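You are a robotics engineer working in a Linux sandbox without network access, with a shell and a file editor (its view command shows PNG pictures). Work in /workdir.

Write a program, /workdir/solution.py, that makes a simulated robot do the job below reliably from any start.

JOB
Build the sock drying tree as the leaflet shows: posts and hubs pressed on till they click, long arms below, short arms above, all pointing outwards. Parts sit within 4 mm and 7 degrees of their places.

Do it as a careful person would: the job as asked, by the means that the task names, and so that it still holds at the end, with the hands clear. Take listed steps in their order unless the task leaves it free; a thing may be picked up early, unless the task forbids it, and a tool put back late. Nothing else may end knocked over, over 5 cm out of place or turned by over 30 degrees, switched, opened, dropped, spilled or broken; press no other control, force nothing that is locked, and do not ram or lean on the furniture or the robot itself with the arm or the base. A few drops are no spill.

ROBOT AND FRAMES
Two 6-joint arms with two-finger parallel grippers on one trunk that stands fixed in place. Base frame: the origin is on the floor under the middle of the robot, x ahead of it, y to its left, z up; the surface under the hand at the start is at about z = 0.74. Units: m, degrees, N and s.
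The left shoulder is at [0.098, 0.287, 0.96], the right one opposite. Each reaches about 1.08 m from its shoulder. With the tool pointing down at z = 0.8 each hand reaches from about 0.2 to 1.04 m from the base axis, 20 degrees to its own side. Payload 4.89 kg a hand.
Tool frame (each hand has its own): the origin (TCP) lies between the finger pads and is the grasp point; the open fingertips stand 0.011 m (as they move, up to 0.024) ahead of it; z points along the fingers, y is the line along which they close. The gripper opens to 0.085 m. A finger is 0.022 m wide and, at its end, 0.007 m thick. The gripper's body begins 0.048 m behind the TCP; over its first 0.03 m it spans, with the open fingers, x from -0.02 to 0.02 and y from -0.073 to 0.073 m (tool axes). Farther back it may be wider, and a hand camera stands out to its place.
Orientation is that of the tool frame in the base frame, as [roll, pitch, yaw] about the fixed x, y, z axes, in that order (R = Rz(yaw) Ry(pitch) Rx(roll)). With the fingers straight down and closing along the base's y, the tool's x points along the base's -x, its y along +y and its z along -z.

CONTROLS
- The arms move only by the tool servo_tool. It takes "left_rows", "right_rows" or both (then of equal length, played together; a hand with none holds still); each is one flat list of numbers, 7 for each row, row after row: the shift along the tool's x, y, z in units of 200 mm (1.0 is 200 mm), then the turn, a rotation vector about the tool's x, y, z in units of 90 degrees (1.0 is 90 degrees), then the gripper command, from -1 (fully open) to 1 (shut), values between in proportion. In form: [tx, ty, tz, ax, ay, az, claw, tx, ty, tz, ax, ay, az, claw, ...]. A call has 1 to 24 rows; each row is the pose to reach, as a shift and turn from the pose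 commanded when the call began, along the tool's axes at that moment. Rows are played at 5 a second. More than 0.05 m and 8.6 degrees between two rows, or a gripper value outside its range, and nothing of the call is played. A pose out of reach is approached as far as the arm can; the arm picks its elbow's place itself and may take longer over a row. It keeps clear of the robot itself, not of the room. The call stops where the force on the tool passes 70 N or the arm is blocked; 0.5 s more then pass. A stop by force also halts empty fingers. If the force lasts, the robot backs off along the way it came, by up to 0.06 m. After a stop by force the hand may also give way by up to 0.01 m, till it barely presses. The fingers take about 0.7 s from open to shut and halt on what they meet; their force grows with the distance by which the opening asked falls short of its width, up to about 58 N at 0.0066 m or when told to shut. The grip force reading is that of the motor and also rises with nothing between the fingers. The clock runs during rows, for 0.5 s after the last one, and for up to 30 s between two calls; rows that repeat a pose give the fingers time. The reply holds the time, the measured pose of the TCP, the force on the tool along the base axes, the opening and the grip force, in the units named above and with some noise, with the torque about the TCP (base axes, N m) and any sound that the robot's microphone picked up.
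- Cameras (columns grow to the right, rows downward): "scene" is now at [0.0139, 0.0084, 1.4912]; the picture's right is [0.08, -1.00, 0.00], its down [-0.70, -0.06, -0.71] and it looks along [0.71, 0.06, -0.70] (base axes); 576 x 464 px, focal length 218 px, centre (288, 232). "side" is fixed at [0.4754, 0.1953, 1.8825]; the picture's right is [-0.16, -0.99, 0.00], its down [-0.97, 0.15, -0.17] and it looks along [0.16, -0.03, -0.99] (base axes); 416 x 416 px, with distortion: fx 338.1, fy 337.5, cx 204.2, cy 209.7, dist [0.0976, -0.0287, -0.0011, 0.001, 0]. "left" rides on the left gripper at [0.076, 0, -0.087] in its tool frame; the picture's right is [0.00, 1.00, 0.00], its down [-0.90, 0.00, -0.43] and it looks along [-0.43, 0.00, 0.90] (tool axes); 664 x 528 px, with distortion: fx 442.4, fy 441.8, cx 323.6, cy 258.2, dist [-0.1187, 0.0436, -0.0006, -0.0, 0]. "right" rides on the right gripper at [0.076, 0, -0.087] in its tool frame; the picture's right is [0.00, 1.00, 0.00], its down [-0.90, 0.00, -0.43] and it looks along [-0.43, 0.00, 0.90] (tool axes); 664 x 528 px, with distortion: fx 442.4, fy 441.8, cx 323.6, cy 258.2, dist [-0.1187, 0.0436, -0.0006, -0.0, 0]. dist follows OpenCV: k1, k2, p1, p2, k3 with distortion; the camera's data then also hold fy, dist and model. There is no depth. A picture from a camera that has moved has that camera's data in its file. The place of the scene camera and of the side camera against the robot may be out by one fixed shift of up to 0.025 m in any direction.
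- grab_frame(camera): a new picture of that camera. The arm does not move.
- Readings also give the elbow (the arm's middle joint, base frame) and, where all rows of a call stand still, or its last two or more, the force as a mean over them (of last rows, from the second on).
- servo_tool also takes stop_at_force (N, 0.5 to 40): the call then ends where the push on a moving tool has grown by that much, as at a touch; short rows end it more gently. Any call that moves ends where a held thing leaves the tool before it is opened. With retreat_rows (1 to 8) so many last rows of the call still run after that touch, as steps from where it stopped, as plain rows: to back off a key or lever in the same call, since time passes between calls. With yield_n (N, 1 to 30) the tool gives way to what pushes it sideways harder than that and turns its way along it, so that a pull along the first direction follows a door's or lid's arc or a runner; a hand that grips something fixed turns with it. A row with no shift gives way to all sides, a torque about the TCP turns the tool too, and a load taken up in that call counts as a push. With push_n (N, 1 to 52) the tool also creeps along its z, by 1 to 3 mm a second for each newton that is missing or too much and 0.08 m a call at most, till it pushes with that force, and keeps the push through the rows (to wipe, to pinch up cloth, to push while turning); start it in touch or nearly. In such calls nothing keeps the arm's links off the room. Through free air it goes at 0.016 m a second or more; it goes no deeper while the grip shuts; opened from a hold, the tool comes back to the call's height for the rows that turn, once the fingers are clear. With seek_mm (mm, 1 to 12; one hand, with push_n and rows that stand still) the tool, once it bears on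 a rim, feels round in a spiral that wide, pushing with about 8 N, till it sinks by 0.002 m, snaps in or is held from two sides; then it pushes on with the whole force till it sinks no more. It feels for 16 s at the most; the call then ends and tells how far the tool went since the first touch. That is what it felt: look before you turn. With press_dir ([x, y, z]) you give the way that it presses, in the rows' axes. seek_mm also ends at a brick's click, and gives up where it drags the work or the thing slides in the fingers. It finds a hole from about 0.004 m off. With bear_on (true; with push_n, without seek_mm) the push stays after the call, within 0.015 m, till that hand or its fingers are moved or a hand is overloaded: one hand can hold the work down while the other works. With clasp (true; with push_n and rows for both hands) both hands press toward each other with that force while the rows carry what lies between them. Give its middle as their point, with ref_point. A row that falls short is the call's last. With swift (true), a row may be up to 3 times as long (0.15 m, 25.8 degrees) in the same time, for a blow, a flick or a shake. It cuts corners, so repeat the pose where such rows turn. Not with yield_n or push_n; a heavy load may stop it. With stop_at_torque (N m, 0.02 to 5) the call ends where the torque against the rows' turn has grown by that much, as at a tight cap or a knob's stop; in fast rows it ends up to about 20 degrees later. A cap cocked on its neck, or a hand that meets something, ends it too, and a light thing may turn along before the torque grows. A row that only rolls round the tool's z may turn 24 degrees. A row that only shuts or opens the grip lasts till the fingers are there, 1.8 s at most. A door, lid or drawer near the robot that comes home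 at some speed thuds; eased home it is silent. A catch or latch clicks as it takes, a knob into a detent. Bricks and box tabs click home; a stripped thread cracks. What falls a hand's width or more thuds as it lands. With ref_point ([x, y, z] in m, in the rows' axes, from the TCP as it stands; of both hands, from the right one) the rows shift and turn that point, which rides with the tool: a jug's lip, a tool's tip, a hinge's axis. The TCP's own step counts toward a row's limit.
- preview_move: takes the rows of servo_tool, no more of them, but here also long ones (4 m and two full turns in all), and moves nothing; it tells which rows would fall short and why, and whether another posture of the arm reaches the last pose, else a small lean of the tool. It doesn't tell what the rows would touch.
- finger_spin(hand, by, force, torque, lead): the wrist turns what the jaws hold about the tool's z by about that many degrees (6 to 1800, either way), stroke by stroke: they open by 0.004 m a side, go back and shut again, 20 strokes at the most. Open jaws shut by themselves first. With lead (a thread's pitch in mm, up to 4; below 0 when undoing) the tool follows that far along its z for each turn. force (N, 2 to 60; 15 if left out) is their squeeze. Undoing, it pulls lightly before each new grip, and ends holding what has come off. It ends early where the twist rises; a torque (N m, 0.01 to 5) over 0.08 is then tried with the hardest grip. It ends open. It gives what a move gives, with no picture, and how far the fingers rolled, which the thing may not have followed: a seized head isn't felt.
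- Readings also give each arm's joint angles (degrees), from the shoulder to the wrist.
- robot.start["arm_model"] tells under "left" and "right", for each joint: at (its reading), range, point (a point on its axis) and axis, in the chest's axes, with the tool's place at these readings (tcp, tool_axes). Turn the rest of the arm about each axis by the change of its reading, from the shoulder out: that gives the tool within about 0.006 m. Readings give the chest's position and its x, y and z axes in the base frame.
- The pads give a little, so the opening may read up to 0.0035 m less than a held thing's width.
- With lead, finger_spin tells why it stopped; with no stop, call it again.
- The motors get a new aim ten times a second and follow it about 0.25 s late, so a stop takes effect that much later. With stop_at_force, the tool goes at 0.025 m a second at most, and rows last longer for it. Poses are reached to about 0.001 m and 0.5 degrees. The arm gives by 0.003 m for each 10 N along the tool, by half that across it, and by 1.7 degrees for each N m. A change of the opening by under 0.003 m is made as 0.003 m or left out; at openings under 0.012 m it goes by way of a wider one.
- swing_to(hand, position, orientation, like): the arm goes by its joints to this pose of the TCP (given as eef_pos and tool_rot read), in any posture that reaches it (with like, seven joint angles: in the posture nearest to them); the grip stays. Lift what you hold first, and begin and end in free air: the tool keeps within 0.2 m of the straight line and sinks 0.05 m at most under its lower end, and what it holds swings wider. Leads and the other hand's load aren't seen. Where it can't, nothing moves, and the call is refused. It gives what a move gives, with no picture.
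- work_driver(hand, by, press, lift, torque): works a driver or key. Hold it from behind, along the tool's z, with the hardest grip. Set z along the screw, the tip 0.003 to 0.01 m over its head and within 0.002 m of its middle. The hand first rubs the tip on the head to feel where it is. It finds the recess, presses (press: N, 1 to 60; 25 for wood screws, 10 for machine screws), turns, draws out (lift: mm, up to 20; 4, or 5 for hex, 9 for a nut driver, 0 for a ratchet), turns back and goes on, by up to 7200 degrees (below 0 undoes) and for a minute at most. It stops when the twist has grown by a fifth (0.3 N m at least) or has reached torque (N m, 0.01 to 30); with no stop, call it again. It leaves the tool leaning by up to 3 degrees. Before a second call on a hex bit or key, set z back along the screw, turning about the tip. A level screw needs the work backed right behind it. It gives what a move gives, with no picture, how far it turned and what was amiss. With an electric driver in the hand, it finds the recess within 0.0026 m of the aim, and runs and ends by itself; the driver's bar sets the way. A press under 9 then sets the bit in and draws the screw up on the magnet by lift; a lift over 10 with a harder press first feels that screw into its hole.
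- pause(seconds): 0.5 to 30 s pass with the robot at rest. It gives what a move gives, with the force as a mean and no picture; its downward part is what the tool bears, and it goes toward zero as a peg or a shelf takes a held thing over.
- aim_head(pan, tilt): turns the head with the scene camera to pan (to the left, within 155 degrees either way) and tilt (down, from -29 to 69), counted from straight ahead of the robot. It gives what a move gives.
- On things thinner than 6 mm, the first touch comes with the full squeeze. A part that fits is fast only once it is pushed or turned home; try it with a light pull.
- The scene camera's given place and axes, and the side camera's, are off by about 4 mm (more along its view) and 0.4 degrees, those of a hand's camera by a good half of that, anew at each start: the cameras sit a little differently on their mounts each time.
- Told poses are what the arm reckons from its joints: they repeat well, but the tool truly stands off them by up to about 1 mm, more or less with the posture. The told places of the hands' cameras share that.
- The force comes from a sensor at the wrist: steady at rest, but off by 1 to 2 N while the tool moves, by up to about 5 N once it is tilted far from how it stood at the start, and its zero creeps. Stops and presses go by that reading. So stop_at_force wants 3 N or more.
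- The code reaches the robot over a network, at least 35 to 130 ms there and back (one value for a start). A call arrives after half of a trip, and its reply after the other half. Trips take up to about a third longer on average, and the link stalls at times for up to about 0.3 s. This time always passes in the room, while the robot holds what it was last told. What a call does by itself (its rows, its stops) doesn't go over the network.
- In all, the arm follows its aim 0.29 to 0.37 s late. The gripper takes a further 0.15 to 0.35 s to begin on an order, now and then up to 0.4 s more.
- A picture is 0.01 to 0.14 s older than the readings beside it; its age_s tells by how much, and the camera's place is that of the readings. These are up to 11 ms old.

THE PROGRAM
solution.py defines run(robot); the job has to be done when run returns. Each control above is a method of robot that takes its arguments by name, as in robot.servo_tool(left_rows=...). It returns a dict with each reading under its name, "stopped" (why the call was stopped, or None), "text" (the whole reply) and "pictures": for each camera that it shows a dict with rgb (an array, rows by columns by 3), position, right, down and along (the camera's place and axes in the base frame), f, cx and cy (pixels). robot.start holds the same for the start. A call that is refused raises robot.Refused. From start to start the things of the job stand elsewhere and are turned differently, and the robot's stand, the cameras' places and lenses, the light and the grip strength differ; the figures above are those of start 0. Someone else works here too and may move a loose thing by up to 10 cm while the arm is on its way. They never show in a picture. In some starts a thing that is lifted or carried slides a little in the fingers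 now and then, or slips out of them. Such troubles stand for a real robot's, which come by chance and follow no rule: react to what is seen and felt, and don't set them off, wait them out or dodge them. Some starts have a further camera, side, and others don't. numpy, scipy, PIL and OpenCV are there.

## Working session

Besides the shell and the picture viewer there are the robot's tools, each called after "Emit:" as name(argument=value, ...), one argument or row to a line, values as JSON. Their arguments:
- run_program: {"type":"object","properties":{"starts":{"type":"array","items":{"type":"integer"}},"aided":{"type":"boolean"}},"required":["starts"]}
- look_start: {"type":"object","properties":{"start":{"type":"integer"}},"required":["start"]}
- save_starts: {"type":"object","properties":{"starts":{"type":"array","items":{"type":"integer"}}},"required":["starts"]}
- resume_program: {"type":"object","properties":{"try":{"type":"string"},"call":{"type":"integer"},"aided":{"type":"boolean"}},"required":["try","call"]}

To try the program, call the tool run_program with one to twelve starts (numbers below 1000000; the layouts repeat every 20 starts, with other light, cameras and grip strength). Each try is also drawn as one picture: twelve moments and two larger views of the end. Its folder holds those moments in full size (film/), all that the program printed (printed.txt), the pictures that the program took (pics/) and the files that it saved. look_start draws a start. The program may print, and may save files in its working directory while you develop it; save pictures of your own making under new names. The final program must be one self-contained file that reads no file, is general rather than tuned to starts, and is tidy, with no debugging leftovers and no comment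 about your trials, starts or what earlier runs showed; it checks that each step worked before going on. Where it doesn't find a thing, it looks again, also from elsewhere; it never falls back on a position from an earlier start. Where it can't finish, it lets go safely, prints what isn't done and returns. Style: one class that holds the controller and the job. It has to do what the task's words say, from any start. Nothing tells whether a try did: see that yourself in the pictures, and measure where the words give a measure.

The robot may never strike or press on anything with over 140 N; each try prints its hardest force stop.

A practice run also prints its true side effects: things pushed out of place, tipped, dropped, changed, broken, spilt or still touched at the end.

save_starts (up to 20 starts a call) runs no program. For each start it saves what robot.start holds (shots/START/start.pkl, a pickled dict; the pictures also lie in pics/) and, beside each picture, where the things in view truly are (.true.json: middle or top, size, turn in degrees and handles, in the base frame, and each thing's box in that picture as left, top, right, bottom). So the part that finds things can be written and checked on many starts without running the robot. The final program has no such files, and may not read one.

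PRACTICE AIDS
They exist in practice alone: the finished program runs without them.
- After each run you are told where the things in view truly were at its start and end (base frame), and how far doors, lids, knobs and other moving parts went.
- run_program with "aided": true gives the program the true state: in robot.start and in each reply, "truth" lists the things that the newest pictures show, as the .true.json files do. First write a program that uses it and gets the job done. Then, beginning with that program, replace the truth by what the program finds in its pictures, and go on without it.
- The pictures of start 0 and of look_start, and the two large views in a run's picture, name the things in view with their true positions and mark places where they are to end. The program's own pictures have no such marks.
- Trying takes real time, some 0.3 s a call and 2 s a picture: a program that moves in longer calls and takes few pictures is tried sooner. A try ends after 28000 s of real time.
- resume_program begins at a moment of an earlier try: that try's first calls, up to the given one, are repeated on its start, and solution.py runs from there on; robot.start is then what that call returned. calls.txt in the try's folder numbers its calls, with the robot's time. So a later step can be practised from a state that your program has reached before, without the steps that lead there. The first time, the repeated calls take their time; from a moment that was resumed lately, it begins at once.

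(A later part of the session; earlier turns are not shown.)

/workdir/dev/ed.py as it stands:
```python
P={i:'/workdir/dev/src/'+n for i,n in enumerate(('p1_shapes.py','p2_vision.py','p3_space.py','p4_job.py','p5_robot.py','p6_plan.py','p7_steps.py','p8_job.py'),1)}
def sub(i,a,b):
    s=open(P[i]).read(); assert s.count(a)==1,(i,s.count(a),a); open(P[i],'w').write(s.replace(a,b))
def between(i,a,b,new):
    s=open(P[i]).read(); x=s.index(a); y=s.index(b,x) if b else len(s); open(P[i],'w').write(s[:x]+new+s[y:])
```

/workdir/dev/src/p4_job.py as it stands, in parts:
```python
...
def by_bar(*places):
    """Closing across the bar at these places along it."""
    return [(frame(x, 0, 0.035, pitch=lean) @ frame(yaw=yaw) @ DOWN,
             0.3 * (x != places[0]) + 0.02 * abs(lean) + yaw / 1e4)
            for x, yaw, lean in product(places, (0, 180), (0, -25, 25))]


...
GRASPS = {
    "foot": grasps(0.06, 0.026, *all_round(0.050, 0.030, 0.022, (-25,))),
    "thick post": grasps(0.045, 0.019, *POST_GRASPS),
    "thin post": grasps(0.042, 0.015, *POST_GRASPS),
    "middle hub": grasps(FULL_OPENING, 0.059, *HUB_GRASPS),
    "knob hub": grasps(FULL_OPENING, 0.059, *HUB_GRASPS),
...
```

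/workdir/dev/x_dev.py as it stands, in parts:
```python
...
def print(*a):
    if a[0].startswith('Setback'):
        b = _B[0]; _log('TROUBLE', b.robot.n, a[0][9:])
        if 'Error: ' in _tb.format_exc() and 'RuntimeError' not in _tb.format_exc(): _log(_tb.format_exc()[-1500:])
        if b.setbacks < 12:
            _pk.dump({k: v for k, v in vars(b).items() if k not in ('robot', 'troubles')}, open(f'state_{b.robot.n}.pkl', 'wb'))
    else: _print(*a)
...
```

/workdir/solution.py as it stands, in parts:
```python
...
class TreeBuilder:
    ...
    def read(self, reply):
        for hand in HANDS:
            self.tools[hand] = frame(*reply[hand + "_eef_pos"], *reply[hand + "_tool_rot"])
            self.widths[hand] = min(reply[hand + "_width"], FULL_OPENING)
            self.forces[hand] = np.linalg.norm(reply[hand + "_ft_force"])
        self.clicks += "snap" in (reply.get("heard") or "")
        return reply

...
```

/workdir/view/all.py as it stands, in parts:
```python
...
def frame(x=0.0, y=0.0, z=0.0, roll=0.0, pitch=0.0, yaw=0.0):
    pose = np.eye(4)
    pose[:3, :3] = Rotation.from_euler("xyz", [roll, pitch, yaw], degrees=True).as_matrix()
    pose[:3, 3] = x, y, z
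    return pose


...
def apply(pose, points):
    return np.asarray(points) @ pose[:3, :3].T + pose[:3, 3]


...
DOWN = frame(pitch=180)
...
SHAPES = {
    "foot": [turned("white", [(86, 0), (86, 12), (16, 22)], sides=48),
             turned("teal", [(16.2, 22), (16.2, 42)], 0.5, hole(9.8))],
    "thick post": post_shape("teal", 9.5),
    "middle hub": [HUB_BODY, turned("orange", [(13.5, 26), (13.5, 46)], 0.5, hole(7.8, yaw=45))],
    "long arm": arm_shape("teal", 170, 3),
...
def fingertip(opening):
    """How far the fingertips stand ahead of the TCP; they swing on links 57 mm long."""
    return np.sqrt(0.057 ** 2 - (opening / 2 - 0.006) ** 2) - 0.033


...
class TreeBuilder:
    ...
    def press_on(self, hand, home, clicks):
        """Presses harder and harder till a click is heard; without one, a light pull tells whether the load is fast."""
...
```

```bash
cd /workdir/dev; python3 - <<'E'
from ed import *
sub(4,'''    """Closing across the bar at these places along it."""
    return [(frame(x, 0, 0.035, pitch=lean) @ frame(yaw=yaw) @ DOWN,''','''    """Closing across the bar at these places along it, with the fingertips between the clips."""
    return [(frame(x, 0, 0.019, pitch=lean) @ frame(z=0.016, yaw=yaw) @ DOWN,''')
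E
grep -n -A4 "def by_bar" src/p4_job.py; cat build.sh dryall.sh; ./build.sh; cd /workdir; python3 - <<'E'
import numpy as np, solution as s
for kind in ("long arm","short arm"):
    w=s.GRASPS[kind]
    clips=[b for b in s.SHAPES[kind][2:]]
    for i in range(12):
        t=w.tools[i]
        tip=s.fingertip(0.012)
        pts=np.array([[x,0.008,z] for x in np.linspace(-0.011,0.011,23) for z in np.linspace(tip-0.038,tip,39)])
        p=s.apply(t,pts)
        d=min(np.linalg.norm(np.maximum(np.abs(p-b.middle)-b.half,0),axis=1).min() for b in clips)
        print(kind,i,round(w.costs[i],2),'clip gap mm',round(d*1000,1),'lowest',round(p[:,2].min()*1000,1))
E
```

```text
98:def by_bar(*places):
99-    """Closing across the bar at these places along it, with the fingertips between the clips."""
100-    return [(frame(x, 0, 0.019, pitch=lean) @ frame(z=0.016, yaw=yaw) @ DOWN,
101-             0.3 * (x != places[0]) + 0.02 * abs(lean) + yaw / 1e4)
102-            for x, yaw, lean in product(places, (0, 180), (0, -25, 25))]
#!/bin/bash
# build.sh [extra dev files]
cd /workdir; cat dev/src/p[1-9]*.py "$@" > solution.py; python -m py_compile solution.py
#!/bin/bash
cd /workdir/dev; python dry.py "$1" 0 1 2 3 4 5 6 7 8 9 > ../view/d1.txt 2>&1 &
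sleep 1; python dry.py "$1" 10 11 12 13 14 15 16 17 18 19 > ../view/d2.txt 2>&1; wait; cat ../view/d1.txt ../view/d2.txt | sed 's/np.float64//g'
long arm 0 0.0 clip gap mm 19.0 lowest 11.0
long arm 1 0.5 clip gap mm 16.6 lowest 7.1
long arm 2 0.5 clip gap mm 15.4 lowest 7.1
long arm 3 0.02 clip gap mm 19.0 lowest 11.0
long arm 4 0.52 clip gap mm 16.6 lowest 7.1
long arm 5 0.52 clip gap mm 15.4 lowest 7.1
long arm 6 0.3 clip gap mm 5.5 lowest 11.0
long arm 7 0.8 clip gap mm 3.1 lowest 7.1
long arm 8 0.8 clip gap mm 3.1 lowest 7.1
long arm 9 0.32 clip gap mm 5.5 lowest 11.0
long arm 10 0.82 clip gap mm 3.1 lowest 7.1
long arm 11 0.82 clip gap mm 3.1 lowest 7.1
short arm 0 0.0 clip gap mm 14.0 lowest 11.0
short arm 1 0.5 clip gap mm 11.6 lowest 7.1
short arm 2 0.5 clip gap mm 10.8 lowest 7.1
short arm 3 0.02 clip gap mm 14.0 lowest 11.0
short arm 4 0.52 clip gap mm 11.6 lowest 7.1
short arm 5 0.52 clip gap mm 10.8 lowest 7.1
short arm 6 0.3 clip gap mm 5.5 lowest 11.0
short arm 7 0.8 clip gap mm 3.1 lowest 7.1
short arm 8 0.8 clip gap mm 3.1 lowest 7.1
short arm 9 0.32 clip gap mm 5.5 lowest 11.0
short arm 10 0.82 clip gap mm 3.1 lowest 7.1
short arm 11 0.82 clip gap mm 3.1 lowest 7.1
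```

```bash
cd /workdir/dev; cat src/p5*; cat src/p8*
```

```text
# ---------------------------------------------------------------------------------------------
# The controller and the job
# ---------------------------------------------------------------------------------------------

class TreeBuilder:
    """Moves the robot and builds the tree.  A step that goes wrong raises RuntimeError."""

    def __init__(self, robot):
        self.robot = robot
        self.tools, self.widths, self.forces = {}, {}, {}
        self.troubles = (RuntimeError, ValueError, robot.Refused)
        self.clicks = self.setbacks = self.knocks = self.drags = 0
        self.picks = {name: np.zeros((len(HANDS), len(GRASPS[kind].costs)))    # counted by hand and grasp
                      for kind in GRASPS for name in names_of(kind)}
        self.read(robot.start)
        self.aims = dict(self.tools)           # hand: the pose last commanded
        self.openings = dict(self.widths)      # hand: the opening last asked for
        self.mounts = {hand: inverse(self.tools[hand]) @ told_pose(robot.start["pictures"][hand]) for hand in HANDS}
        self.calibrated = {}                   # hand: the foot's pose when the mount of its camera was measured
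        self.table_colours = {}                # hand: the table's colour as its camera shows it
        self.table_votes = np.zeros(MAP_SIZE)  # above nil where the views so far speak for table top
        self.table_edge = np.zeros(MAP_SIZE)   # how far each map cell lies inside the free table top
        self.free_space = free_space(self.table_votes > 0)
        self.poses = {}                        # name: pose, of each thing at rest, as last seen
        self.astray = [name for kind in SHAPES if kind not in IN_HOLDER for name in names_of(kind)]
        self.loads = {}                        # hand: the name of what it holds, and its pose in the tool frame
        self.tree = {"foot": np.eye(4)}        # name: pose in the foot's frame, of the parts built in
        self.rack = {"holder": np.eye(4), **IN_HOLDER}
        self.site = None                       # the pose that the foot is to have

    # ----- Moving -----

    def read(self, reply):
        for hand in HANDS:
            self.tools[hand] = frame(*reply[hand + "_eef_pos"], *reply[hand + "_tool_rot"])
            self.widths[hand] = min(reply[hand + "_width"], FULL_OPENING)
            self.forces[hand] = np.linalg.norm(reply[hand + "_ft_force"])
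        self.clicks += "snap" in (reply.get("heard") or "")
        return reply

    def play(self, hand, poses, **options):
        """One servo call through the tool poses; gives the reason if it was stopped.

        The rows count from the commanded pose, and the joints settle up to a millimetre off it.
        So that pose is reckoned along, and only drawn towards the readings.
        """
        units, claw = np.repeat([0.2, np.pi / 2], 3), 1 - 2 * self.openings[hand] / FULL_OPENING
        rows = [float(value) for pose in poses for value in (*untwist(inverse(self.aims[hand]) @ pose) / units, claw)]
        stopped = self.read(self.robot.servo_tool(**{hand + "_rows": rows}, **options))["stopped"]
        aim, tool = poses[-1], self.tools[hand]
        is_there = not stopped and distance(aim, tool) < 0.002 and angle(aim, tool) < 1.5
        self.aims[hand] = aim @ twist(untwist(inverse(aim) @ tool) * (0.3 if is_there else 1))
        return stopped

    def follow(self, hand, courses):
        """Moves from course to course, easing into and out of each stretch."""
        calls = [[]]
        for start, end in zip(courses, courses[1:]):
            corners = np.linspace(start, end, 2 + int(row_count(start, end) / 14))
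            for first, last in zip(corners, corners[1:]):
                share = np.linspace(0, 1, 1 + int(np.ceil(1.5 * row_count(first, last))))[1:, None]
                if len(calls[-1]) + len(share) > 22:
                    calls.append([])
                calls[-1] += list(first + (last - first) * (3 - 2 * share) * share ** 2)
        calls[-1] += [courses[-1]] * 2
        for rows in calls:
            tools = tools_on(np.array(rows))
            for _ in range(3):
                stopped = self.play(hand, tools)
                if stopped:
                    self.knocks += "left the tool" not in stopped
                    raise RuntimeError(f"the {hand} hand {stopped}")
                error = distance(self.tools[hand], tools[-1])
                tools = tools[-1:].repeat(2, axis=0)
                if not 0.003 < error < 0.04 or self.forces[hand] > 14:
                    break
            if error > 0.003:
                raise RuntimeError(f"the {hand} hand fell short of its aim")

    def move(self, hand, goal):
        """Moves in a straight line."""
        self.follow(hand, [course_of(hand, self.aims[hand]), course_of(hand, goal)])

    def feel(self, hand, goal, force, step=0.005):
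        """Moves slowly in a straight line, and tells whether a touch ended the move."""
        start, end = course_of(hand, self.aims[hand]), course_of(hand, goal)
        count = int(np.clip(np.ceil(distance(self.tools[hand], goal) / step), 1, 23))
        courses = np.vstack([np.linspace(start, end, count + 1)[1:], end])
        return bool(self.play(hand, tools_on(courses), stop_at_force=force))

    def set_fingers(self, hand, opening):
        self.openings[hand] = opening
        self.play(hand, [self.aims[hand]] * 2)

    def bodies(self, *left_out):
        return [body for name, pose in self.poses.items() if name not in left_out
                for body in placed(SHAPES[kind_of(name)], pose)]

    def room(self, hand, tools, opening, bodies, load=None):
        """For each tool pose: the room to the joints' limits, to the things around and to the table."""
        balls = hand_balls(opening)
        if load:
            balls = np.vstack([balls, *carried(part_balls(kind_of(load.name)), load.grip[None])])
        arm, slack = arm_posture(hand, tools)
        balls = np.concatenate([carried(balls, tools), arm], axis=1)
        around = np.minimum(gaps(balls, bodies), map_value(self.free_space, balls) - balls[..., 3])
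        return np.stack([slack, around.min(1), (balls[..., 2] - balls[..., 3]).min(1) - TABLE], axis=1)

    def fall_risk(self, points):
        """From 0 to 1, how readily a part that is dropped at each point would bounce off the table."""
        return np.exp(-map_value(self.table_edge, points) / np.maximum(BOUNCE * (points[..., 2] - TABLE), MM))

    def route(self, hand, goal):
        """The shortest of a family of routes that keeps its distance from everything, or None.

        If it can, it also keeps a load low and well over the table, and leaves it room to swing down in the fingers.
        """
        start, end = course_of(hand, self.aims[hand]), course_of(hand, goal)
        bodies, load = self.bodies(), self.loads.get(hand)
        opening = self.widths[hand]
        sweep = swing_balls(kind_of(load.name), load.grip) if load else hand_balls(opening)[:1]

        def room_on(courses):
            tools = tools_on(courses)
            to_swing = gaps(carried(sweep, tools), bodies).min(axis=1)
            return np.column_stack([self.room(hand, tools, opening, bodies, load), to_swing])

        def path_of(courses):
            return np.vstack([np.linspace(a, b, 2 + int(4 * row_count(a, b))) for a, b in zip(courses, courses[1:])])

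        def effort(courses):
            rows = sum(row_count(a, b) for a, b in zip(courses, courses[1:]))
            return rows * (0.05 + self.fall_risk(path_of(courses)[:, :3]).mean()) if load else rows

        def is_free(courses, wanted):
            path = path_of(courses)
            for course, room in zip((start, end), at_ends):
                away = np.linalg.norm((path - course) * [1, 1, 0, 0.1, 0.1, 0.1], axis=1, keepdims=True)
                wanted = np.minimum(wanted, room - 0.002 + 0.15 * away)
            return all((room_on(path[k::4]) >= wanted[k::4]).all() for k in range(min(4, len(path))))

        at_ends = room_on(np.array([start, end]))
        if at_ends[1, :3].min() < -0.002:
            return None
        routes = sorted(high_routes(hand, start, end) + (low_routes(start, end) if load else []), key=effort)
        return next((courses for wanted in MARGINS for courses in routes if is_free(courses, wanted)), None)

    def travel(self, hand, *goals):
        """Goes to the first of the goals that can be reached, with the other hand out of the way."""
        courses = next(filter(None, (self.route(hand, goal) for goal in goals)), None)
        if courses is None:
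            raise RuntimeError(f"the {hand} hand has no free route")
        self.park(other_than(hand))
        self.follow(hand, courses)

    def park(self, hand):
        if distance(self.tools[hand], HOMES[hand]) > 0.02:
            courses = self.route(hand, HOMES[hand])
            if courses is None:
                raise RuntimeError(f"the {hand} hand cannot get out of the way")
            self.follow(hand, courses)

    # ----- Seeing -----

    def look(self, hand):
        picture = self.robot.grab_frame(camera=hand)["pictures"][hand]
        view = pinhole_view(picture, self.tools[hand] @ self.mounts[hand])
        view.is_calibrated = hand in self.calibrated
        view = without(view, placed(gripper_shape(self.widths[hand]), self.tools[hand]))
        colour = table_colour(view)
        if colour is not None:
            self.table_colours[hand] = colour
        view.paints = paint_maps(view.rgb, self.table_colours.get(hand, np.array([120, 140, 120])))
        return view

    def past_load(self, hand, view):
        """The view without the pixels that the hand's load covers."""
        load = self.loads.get(hand)
        return without(view, placed(SHAPES[kind_of(load.name)], self.tools[hand] @ load.grip)) if load else view

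    def survey_views(self, stations):
        """Pictures of the whole table from above everything on it."""
        views = []
        for hand in HANDS:
            self.park(other_than(hand))
            for x, y, lean in stations:
                courses = self.route(hand, frame(x, y * SIDES[hand], 1.13, pitch=-lean) @ DOWN)
                if courses:
                    self.follow(hand, courses)
                    views.append(self.past_load(hand, self.look(hand)))
        return views

    def map_table(self, views=()):
        """Adds the table top in the views to the map, and what lies under the known things, till the work begins."""
        if self.calibrated:
            return
        for view in views:
            pixels = project(view, map_points())
            is_table = sample(cv2.blur(view.paints["table"] * view.usable, (7, 7)), pixels) > 0.6
            is_in_view = sample(cv2.blur(1.0 * view.usable, (7, 7)), pixels) > 0.9
            self.table_votes += 2.0 * is_table - (is_in_view & ~is_table)
        self.table_votes[gaps(as_balls(map_points() + 0.012 * UP), self.bodies()) < 0.02] = np.inf
        table = closed(ndimage.binary_opening(self.table_votes > 0), 0.02)
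        labels, _ = ndimage.label(table)
        if not table.any():
            raise RuntimeError("the table is not in sight")
        table = labels == np.bincount(labels[table]).argmax()
        self.table_edge = ndimage.distance_transform_edt(table) * MAP_CELL
        self.free_space = free_space(table)

    def group(self, name):
        """The things that are joined to this one, with their poses in the frame of the first of them."""
        return self.tree if name in self.tree else self.rack if name in self.rack else {name: np.eye(4)}

    def note(self, name, pose):
        """Notes the pose of the frame of the thing's group."""
        self.poses.update({member: pose @ place for member, place in self.group(name).items()})

    def refine(self, views, name, shape, guess, others):
        """Fits a group's shape, resting on the table if it seems to, and leaning on something otherwise."""
        kind = kind_of(next(iter(self.group(name))))
        spread, leeway = (ON_TABLE, 0.006) if all(view.is_calibrated for view in views) else (NEAR_TABLE, 0.015)

        def fitted(guess, spread, reaches=(5, 3, 2, 2)):
            result = examine(views, shape, guess, spread, others, reaches=reaches, pivot=level_pivot(shape, guess))
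            result.rest = settled(kind, result.pose, leeway)
            return result

        results, rest = [], settled(kind, guess, leeway)
        if rest is None:
            results = [fitted(guess, ANYHOW), fitted(guess, ANYHOW, (20, 10, 5, 3, 2))]
            rest = max(results, key=lambda result: result.support).rest
        if rest is not None:
            rough = fitted(rest, spread, (20, 10, 5, 3, 2))
            turns = range(-30, 46, 15) if list(self.group(name)) == ["foot"] else ()
            results += [rough, fitted(rest, spread)] + [fitted(rough.pose @ frame(yaw=turn), spread) for turn in turns]
        best = max(results, key=lambda result: result.support * (1 if result.rest is None else 1.1))
        best.pose = best.pose if best.rest is None else best.rest
        return best

    def identify(self, views, kind, stance):
        """Searches the views for things of that kind that are astray, and notes those that it finds over the table."""
        names, may_lie = [name for name in self.astray if kind_of(name) == kind], stance != "upright"
        if not names or not views:
            return
        shape = joined(trunk_of(self.group(names[0])) if kind == "foot" else self.group(names[0]))
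        others = self.bodies(*(member for name in self.astray for member in self.group(name)))
        area, spread = (self.table_edge > 0, ANYHOW) if may_lie else (closed(self.table_edge > 0, 0.1), NEAR_TABLE)
        results = [self.refine(views if may_lie else [view], names[0], shape, result.pose, others)
                   for view in views for result in detect(view, shape, postures(kind, stance), spread, others, area)]
        guesses = [self.poses[name] for name in names if name in self.poses]
        if kind in STEPS and may_lie and "foot" in self.poses:
            guesses += list(self.poses["foot"] @ self.free_seats(kind))
        results += [self.refine(views, names[0], shape, guess, others) for guess in guesses]
        for result in sorted(results, key=lambda result: -result.merit - result.in_sight):
            middle = as_balls(apply(result.pose, [shape[0].middle]))
            has_room = map_value(area, middle)[0] and gaps(middle, others)[0] > 0.004
            if names and result.is_good and result.in_sight > 0.25 and has_room:
                name = names.pop(0)
                turns = QUARTERS if name == "foot" and name in self.poses else QUARTERS[:1]
                last = self.poses.get(name, result.pose)
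                pose = min((result.pose @ turn for turn in turns), key=lambda pose: angle(pose, last))
                self.note(name, pose)
                self.astray.remove(name)
                others += placed(shape, pose)

    def search(self):
        """Looks for the things that are astray: first about where they were, then all over the table.

        Every setback changes the viewpoints.
        """
        change = 0.04 * ((self.setbacks + 1) % 3 - 1)
        for name, order in product(list(self.astray), (1, -1)):
            if name in self.astray and name in self.poses:
                last = middle_of(SHAPES[kind_of(name)], self.poses[name])
                below, hands = np.append(last[:2], TABLE), self.nearest_hands(last)[::order]
                views = [self.look_at(below, 0.27 + change / 2, hands, (-60, -30, 0, 30, 60)),
                         self.look_at(below, 0.36 - change, hands, (-150, -120, -90, 90, 120, 150)),
                         not self.is_on_table(name) and self.look_at(last, 0.22 + change / 2, hands)]
                for stance in FALLEN:
                    self.identify(list(filter(None, views)), kind_of(name), stance)
        for stations in SURVEYS:
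            if self.astray:
                views = self.survey_views(np.add(stations, [change, -change, 0]))
                self.map_table(views)
                for stance, kind in product(FALLEN if self.calibrated else ["upright"], SEARCH_ORDER):
                    self.identify(views, kind, stance)
                self.map_table()
        if self.astray:
            raise RuntimeError(f"the {kind_of(self.astray[0])} is not to be seen")

    def viewpoints(self, hand, point, reach, rolls):
        """Free tool poses from which the camera sees the point from that far, the nearest first."""
        sight_line = self.mounts[hand][:3, 3] + reach * np.array([-0.26, 0, 0.966])
        x, y, _ = point - ARM_BASES[hand]
        heading = frame(yaw=np.degrees(np.arctan2(y, x)))
        tools = np.array([frame(*point) @ heading @ frame(pitch=-lean) @ frame(yaw=roll) @ DOWN @ frame(*-sight_line)
                          for lean, roll in product((0, 15, 30), rolls)])
        room = self.room(hand, tools, self.widths[hand], self.bodies(), self.loads.get(hand))
        here = course_of(hand, self.aims[hand])
        return sorted(tools[(room > [0.005, 0.025, 0.06]).all(axis=1)],
                      key=lambda tool: row_count(here, course_of(hand, tool)) + 200 * (1 + tool[2, 2]))

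    def look_at(self, point, reach, hands, rolls=range(-150, 151, 30)):
        """A picture of the point by the first of the hands that can get one, or None."""
        for hand in hands:
            for tool in self.viewpoints(hand, point, reach, rolls)[:4]:
                self.park(other_than(hand))
                courses = self.route(hand, tool)
                if courses:
                    self.follow(hand, courses)
                    return self.past_load(hand, self.look(hand))
        return None

    def nearest_hands(self, point):
        return sorted(HANDS, key=lambda hand: (hand in self.loads, np.linalg.norm(point - ARM_BASES[hand])))

    def doubt(self, name, reason):
        """Notes the thing as astray, so that it will be searched for, and raises the reason."""
        self.astray.append(name)
        raise RuntimeError(reason)

    def locate(self, views, name, focus=None):
        """Brings the pose of the thing and its group up to date, or notes it as astray.

        focus names the members that the fit goes by.
        """
        members = self.group(name)
        chosen = {member: members[member] for member in focus or members}
        guess = self.poses[name] @ inverse(members[name])
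        result = self.refine(views, name, joined(chosen), guess, self.bodies(*chosen))
        if not result.is_good:
            self.doubt(next(iter(members)), f"the {kind_of(name)} is not where it was")
        self.note(name, result.pose)

    def weigh_up(self, hand, view):
        """Finds how the load lies between the fingers; tells whether it was seen there.

        Its weight makes a load swing about the pads if its middle lies beside them, and sink otherwise.
        """
        load = self.loads[hand]
        shape, tool = SHAPES[kind_of(load.name)], self.tools[hand]
        others = self.bodies() + placed(gripper_shape(self.widths[hand] + 0.001), tool)
        view = Record(**{**vars(view), "usable": view.framed})
        lever = middle_of(shape, load.grip)[0]
        swings = abs(lever) > LEAST_LEVER

        def slid(grip, x=0, z=0, swing=0):
            return frame(x * MM, 0, z * MM) @ swung(grip, -np.sign(lever) * swing)

        def fitted(grip, spread, reaches, flanks=1.0):
            result = examine([view], shape, tool @ grip, spread, others, reaches=reaches,
                             pivot=inverse(grip) @ PADS, flanks=flanks)
            result.grip = inverse(tool) @ result.pose
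            return result

        def is_far(grip):
            return distance(inverse(grip) @ PADS, inverse(load.grip) @ PADS) > 0.01 or angle(grip, load.grip) > 7

        centred = fitted(load.grip, (0.1, 1, 0.1, 0.3, 0.1, 0.3), (6, 3, 2)).grip
        amounts = np.arange(-2, 12, 0.5)
        grips = [slid(centred, swing=amount) if swings else slid(centred, z=amount) for amount in amounts]
        contrasts = np.array([crosswise_contrast(view, placed(shape, tool @ grip), others) for grip in grips])
        contrasts -= 0.07 * np.abs(amounts)
        spread = (0.3, 0.5, 0.3, 0.3, 0.5, 0.3) if swings else (0.3, 0.5, 1, 0.3, 0.3, 0.3)
        best_and_still = {contrasts.argmax(), np.where(np.abs(amounts) <= 1, contrasts, -np.inf).argmax()}
        fits = {number: fitted(grips[number], spread, (3, 2, 2), 0.1) for number in best_and_still}
        result = fits[max(fits, key=lambda number: contrasts[number] + 10 * fits[number].found)]
        if result.found < 0.6:
            grips = [slid(load.grip, *slide) for slide in
                     product(range(-12, 13, 6), range(-6, 19, 6), range(-40, 137 if swings else 41, 8))]
            grips.sort(key=lambda grip: -agreement(view, placed(shape, tool @ grip), others)[0])
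            rival = max((fitted(grip, (2, 0.5, 2, 0.3, 3, 0.3), (20, 10, 5, 3, 2)) for grip in grips[:8]),
                        key=lambda rival: rival.merit)
            if is_far(rival.grip) and rival.merit > result.merit + 0.15:
                result = rival
        if result.found < 0.4 or result.score < 0.4:
            return False
        has_slid_far, load.grip = is_far(result.grip), result.grip
        if has_slid_far:
            raise RuntimeError(f"the {kind_of(load.name)} has slid far in the fingers")
        return True

    def calibrate(self, hand):
        """Finds how the camera sits on the hand, from pictures taken all round the foot where it now stands."""
        if hand in self.calibrated and distance(self.calibrated[hand], self.poses["foot"]) < 0.02:
            return
        point = apply(self.poses["foot"], [0, 0, 0.04])
        views = [self.look_at(point, reach, [hand], rolls) for reach, rolls in
                 ((0.2, (-120, -90)), (0.2, (0, -30, 30)), (0.2, (120, 90)), (0.32, (90, 60, 30, 0)))]
        views = list(filter(None, views))
        if len(views) < 3:
            return
        self.locate(views[:1], "foot")
        result = examine(views, joined(self.tree), self.poses["foot"], (5, 5, 0.1, 0.01, 0.01, 5),
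                         self.bodies(*self.tree), reaches=(16, 10, 5, 3, 2, 2), mount_spread=(2, 2, 3, 0.3, 0.3, 0.3))
        if result.found < 0.7:
            raise RuntimeError(f"the {hand} camera's pictures of the foot do not agree")
        self.note("foot", result.pose)
        self.mounts[hand] = self.mounts[hand] @ result.seat
        self.calibrated[hand] = result.pose

    def attempt(self, step, *arguments):
        """Does the step and tells whether it worked.  After a setback things are set in order again."""
        for failures in range(MOST_IN_A_ROW + 1):
            try:
                if failures:
                    self.regain(failures > 3)
                else:
                    step(*arguments)
                return not failures
            except self.troubles as trouble:
                print(f"Setback: {str(trouble).split(';')[0]}.")
                self.setbacks += 1
                if failures == MOST_IN_A_ROW or self.setbacks > MOST_SETBACKS or self.knocks > MOST_KNOCKS:
                    raise

    def clear_away(self, hand):
        """Leaves the hand empty and away from the work, as far as that can be done."""
        with suppress(*self.troubles):
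            self.withdraw(hand)
        for put_away in (self.lay_down, self.let_go):
            if hand in self.loads:
                with suppress(*self.troubles):
                    put_away(hand)
        with suppress(*self.troubles):
            self.park(hand)

    # ----- The job -----

    def prepare_site(self):
        """Clears a site, makes every part fit to be fetched, and stands the foot there."""
        for hand in HANDS:
            self.calibrate(hand)
        self.site = self.choose_site()
        for kind in STEPS:
            for step in self.assignment(kind, self.site):
                if not step.hand:
                    self.shift_aside(step.name)
        if self.site is not self.poses["foot"]:
            way = self.foot_transfer(self.site, self.bodies("foot"))
            self.pick(way.hand, "foot", way.grasp)
            self.put_down(way.hand, way.spot, way.spot)
            for hand in HANDS:
                self.calibrate(hand)

    def add_part(self, kind):
        """Takes one step towards having all the parts of that kind in the tree.

        Parts that are off the table or awkward to fetch come first, as the growing tree only adds to that.
        """
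        if len(self.tree) == 1 and distance(self.poses["foot"], self.site) > 0.02:
            self.prepare_site()
        self.site = self.poses["foot"]
        step = min(self.assignment(kind, self.site), key=lambda step: (self.is_on_table(step.name), bool(step.hand)))
        if step.hand:
            self.pick(step.hand, step.name, step.grasp)
            self.insert(step.hand, step.seat)
        else:
            self.shift_aside(step.name)

    def sits(self, name, views):
        """Whether the views show a part of the tree in its place."""
        shape, place = SHAPES[kind_of(name)], self.poses[name]
        result = examine(views, shape, place, IN_SEAT, self.bodies(name), reaches=(5, 3, 2, 2))
        return result.is_good and is_home(result.pose, place, FAR_BLUR)

    def inspect(self):
        """Looks at the arms from above, as they are not fast.  One that has left its place counts as not built in."""
        doubtful, views = [name for name in self.tree if name not in trunk_of(self.tree)], []
        for reach, hands in product((0.3, 0.24, 0.2), (HANDS, HANDS[::-1])):
            if doubtful:
                middles = [middle_of(SHAPES[kind_of(name)], self.poses[name]) for name in doubtful]
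                views += filter(None, [self.look_at(np.mean(middles, axis=0), reach, hands)])
            if doubtful and len(views) > 1:
                self.locate(views[-2:], "foot", list(trunk_of(self.tree)))
                doubtful = [name for name in doubtful if not self.sits(name, views[-2:])]
        for name in doubtful:
            del self.tree[name]
            self.astray.append(name)
        if doubtful:
            raise RuntimeError(f"a {kind_of(doubtful[0])} has left its seat")

    def lacking(self):
        """The kind of each part that is not built in, in the leaflet's order."""
        return [kind for kind in STEPS for name in names_of(kind) if name not in self.tree]

    def build(self):
        self.attempt(self.search)
        while not self.attempt(self.prepare_site):
            continue
        for storey in STOREYS:
            is_done = False
            while not is_done:
                kinds = [kind for kind in self.lacking() if kind in storey]
                if kinds:
                    self.attempt(self.add_part, kinds[0])
                else:
                    is_done = self.attempt(self.inspect)

    def work(self):
        """Builds the tree, clears the hands away and reports."""
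        try:
            self.build()
        except self.troubles as trouble:
            print(f"Stopped: {trouble}.")
        for hand in sorted(HANDS, key=lambda hand: distance(self.tools[hand], HOMES[hand]), reverse=True):
            self.clear_away(hand)
        print(f"Not built in: {', '.join(self.lacking())}." if self.lacking() else "The sock drying tree is built.")


def run(robot):
    TreeBuilder(robot).work()
```

```bash
cd /workdir/dev; grep -n "press_on" src/*.py wrap.py x_*.py dry.py | cut -c1-160; cd /workdir; python3 - <<'E'
import ast
src=open('solution.py').read()
t=ast.parse(src)
for f in ast.walk(t):
    if isinstance(f,(ast.FunctionDef,)):
        names={n.id for n in ast.walk(f) if isinstance(n,ast.Name) and isinstance(n.ctx,ast.Load)}
        for a in f.args.args:
            if a.arg not in names and a.arg!='self': print('unused arg',f.name,a.arg)
        stores={n.id for n in ast.walk(f) if isinstance(n,ast.Name) and isinstance(n.ctx,ast.Store)}
        for s in stores-names-{'_'}: print('unused local',f.name,s)
loads={n.id for n in ast.walk(t) if isinstance(n,ast.Name) and isinstance(n.ctx,ast.Load)}|{n.attr for n in ast.walk(t) if isinstance(n,ast.Attribute)}
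for n in t.body:
    if isinstance(n,ast.FunctionDef) and n.name not in loads: print('unused fn',n.name)
    if isinstance(n,ast.Assign):
        for x in ast.walk(n):
            if isinstance(x,ast.Name) and isinstance(x.ctx,ast.Store) and x.id not in loads: print('unused const',x.id)
    if isinstance(n,ast.ClassDef):
        for m in n.body:
            if isinstance(m,ast.FunctionDef) and m.name not in loads: print('unused method',m.name)
E
```

```text
src/p7_steps.py:162:    def press_on(self, hand, home, clicks):
src/p7_steps.py:189:        elif self.press_on(hand, home, clicks):
dry.py:38:    def press_on(s,*a): return True
unused arg press_on home
unused method __init__
unused fn run
```

```bash
cd /workdir/dev; python3 - <<'E'
from ed import *
sub(7,'def press_on(self, hand, home, clicks):','def press_on(self, hand, clicks):')
sub(7,'self.press_on(hand, home, clicks):','self.press_on(hand, clicks):')
E
./build.sh; time ./dryall.sh "[0]" | cut -c1-200
```

```text
0 0 29s [([740.0, -0.0, 740.0, 0.0, 0.0, 0.0], (0.24))] rrrllRlllllrlRLrR 1619   carry 83 s exposure 3.31 seat 0.042
1 0 27s [([640.0, 100.0, 740.0, 0.0, 0.0, 60.0], (0.24))] lllllrlllrRrrr 1442   carry 91 s exposure 5.62 seat 0.047
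2 0 16s [([615.0, -50.0, 740.0, 0.0, 0.0, 0.0], (0.25))] llllLlllLlrrrlr 1473   carry 89 s exposure 3.18 seat 0.039
3 0 22s [([640.0, 125.0, 740.0, 0.0, 0.0, 45.0], (0.21))] llllllLllrrlll 1348   carry 84 s exposure 3.91 seat 0.051
4 0 30s [([640.0, 125.0, 740.0, 0.0, 0.0, 75.0], (0.2))] llllllrlllrllL 1420   carry 89 s exposure 3.64 seat 0.053
5 0 109s [([740.0, 50.0, 740.0, 0.0, 0.0, 45.0], (0.24))] llrlllllllLlrLRrL 1758  {'the left hand has no free route': 1} carry 124 s exposure 4.87 seat 0.042
6 0 37s [([740.0, -75.0, 740.0, 0.0, 0.0, 15.0], (0.24))] lllrlrLlRrlrrrRr 1607   carry 95 s exposure 4.62 seat 0.041
7 0 21s [([615.0, 125.0, 740.0, 0.0, 0.0, 75.0], (0.22))] llllllrlrrrlr 1479   carry 101 s exposure 5.14 seat 0.058
8 0 26s [([740.0, -50.0, 740.0, 0.0, 0.0, 60.0], (0.24))] lllrrrlllrrrLr 1453   carry 79 s exposure 3.21 seat 0.047
9 0 18s [([590.0, -225.0, 740.0, 0.0, 0.0, 0.0], (0.23))] rrllrrllrlrRrrR 1587   carry 94 s exposure 3.59 seat 0.049
10 0 16s [([515.0, -75.0, 740.0, 0.0, 0.0, 0.0], (0.17))] rlllllllrlrrrRR 1443   carry 92 s exposure 7.55 seat 0.093
11 0 25s [([715.0, -0.0, 740.0, 0.0, 0.0, 0.0], (0.17))] rllllllllrrRlr 1416   carry 95 s exposure 3.94 seat 0.069
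12 0 37s [([740.0, 50.0, 740.0, 0.0, 0.0, 0.0], (0.24))] rrlrllRlllllRrLrL 1638   carry 85 s exposure 5.76 seat 0.048
13 0 39s [([740.0, 50.0, 740.0, 0.0, 0.0, 0.0], (0.23))] lllllrLllllrrLrL 1546   carry 80 s exposure 5.10 seat 0.050
14 0 24s [([665.0, 75.0, 740.0, 0.0, 0.0, 0.0], (0.24))] llllrllLllrllLr 1430   carry 87 s exposure 5.35 seat 0.042
15 0 27s [([740.0, -75.0, 740.0, 0.0, 0.0, 30.0], (0.22))] lrrllLlrlllrrRRl 1618   carry 101 s exposure 4.06 seat 0.051
16 0 27s [([690.0, 50.0, 740.0, 0.0, 0.0, 45.0], (0.24))] lllrLllllrrrrr 1485   carry 86 s exposure 5.22 seat 0.042
17 0 17s [([715.0, 50.0, 740.0, 0.0, 0.0, 30.0], (0.25))] lllllllllrlrrL 1321   carry 78 s exposure 2.71 seat 0.039
18 0 22s [([590.0, -0.0, 740.0, 0.0, 0.0, 0.0], (0.24))] llllrlLlllrlRrr 1485   carry 88 s exposure 4.61 seat 0.046
19 0 18s [([690.0, -75.0, 740.0, 0.0, 0.0, 30.0], (0.22))] lllllllllrRrrr 1357   carry 87 s exposure 3.73 seat 0.053
real	5m36.737s
user	9m43.937s
sys	0m1.029s
```

```bash
cd /workdir/dev; cp -r src src_bak9; ./build.sh; cd /workdir; awk 'length>120' solution.py | wc -l; wc solution.py; grep -n "open(\|pickle\|truth\|DEV" solution.py; md5sum solution.py; cp solution.py dev/final_v2.py
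```

```text
0
 1879 11768 98625 solution.py
161605982d2222e1e0ca3e40da3b565e  solution.py
```

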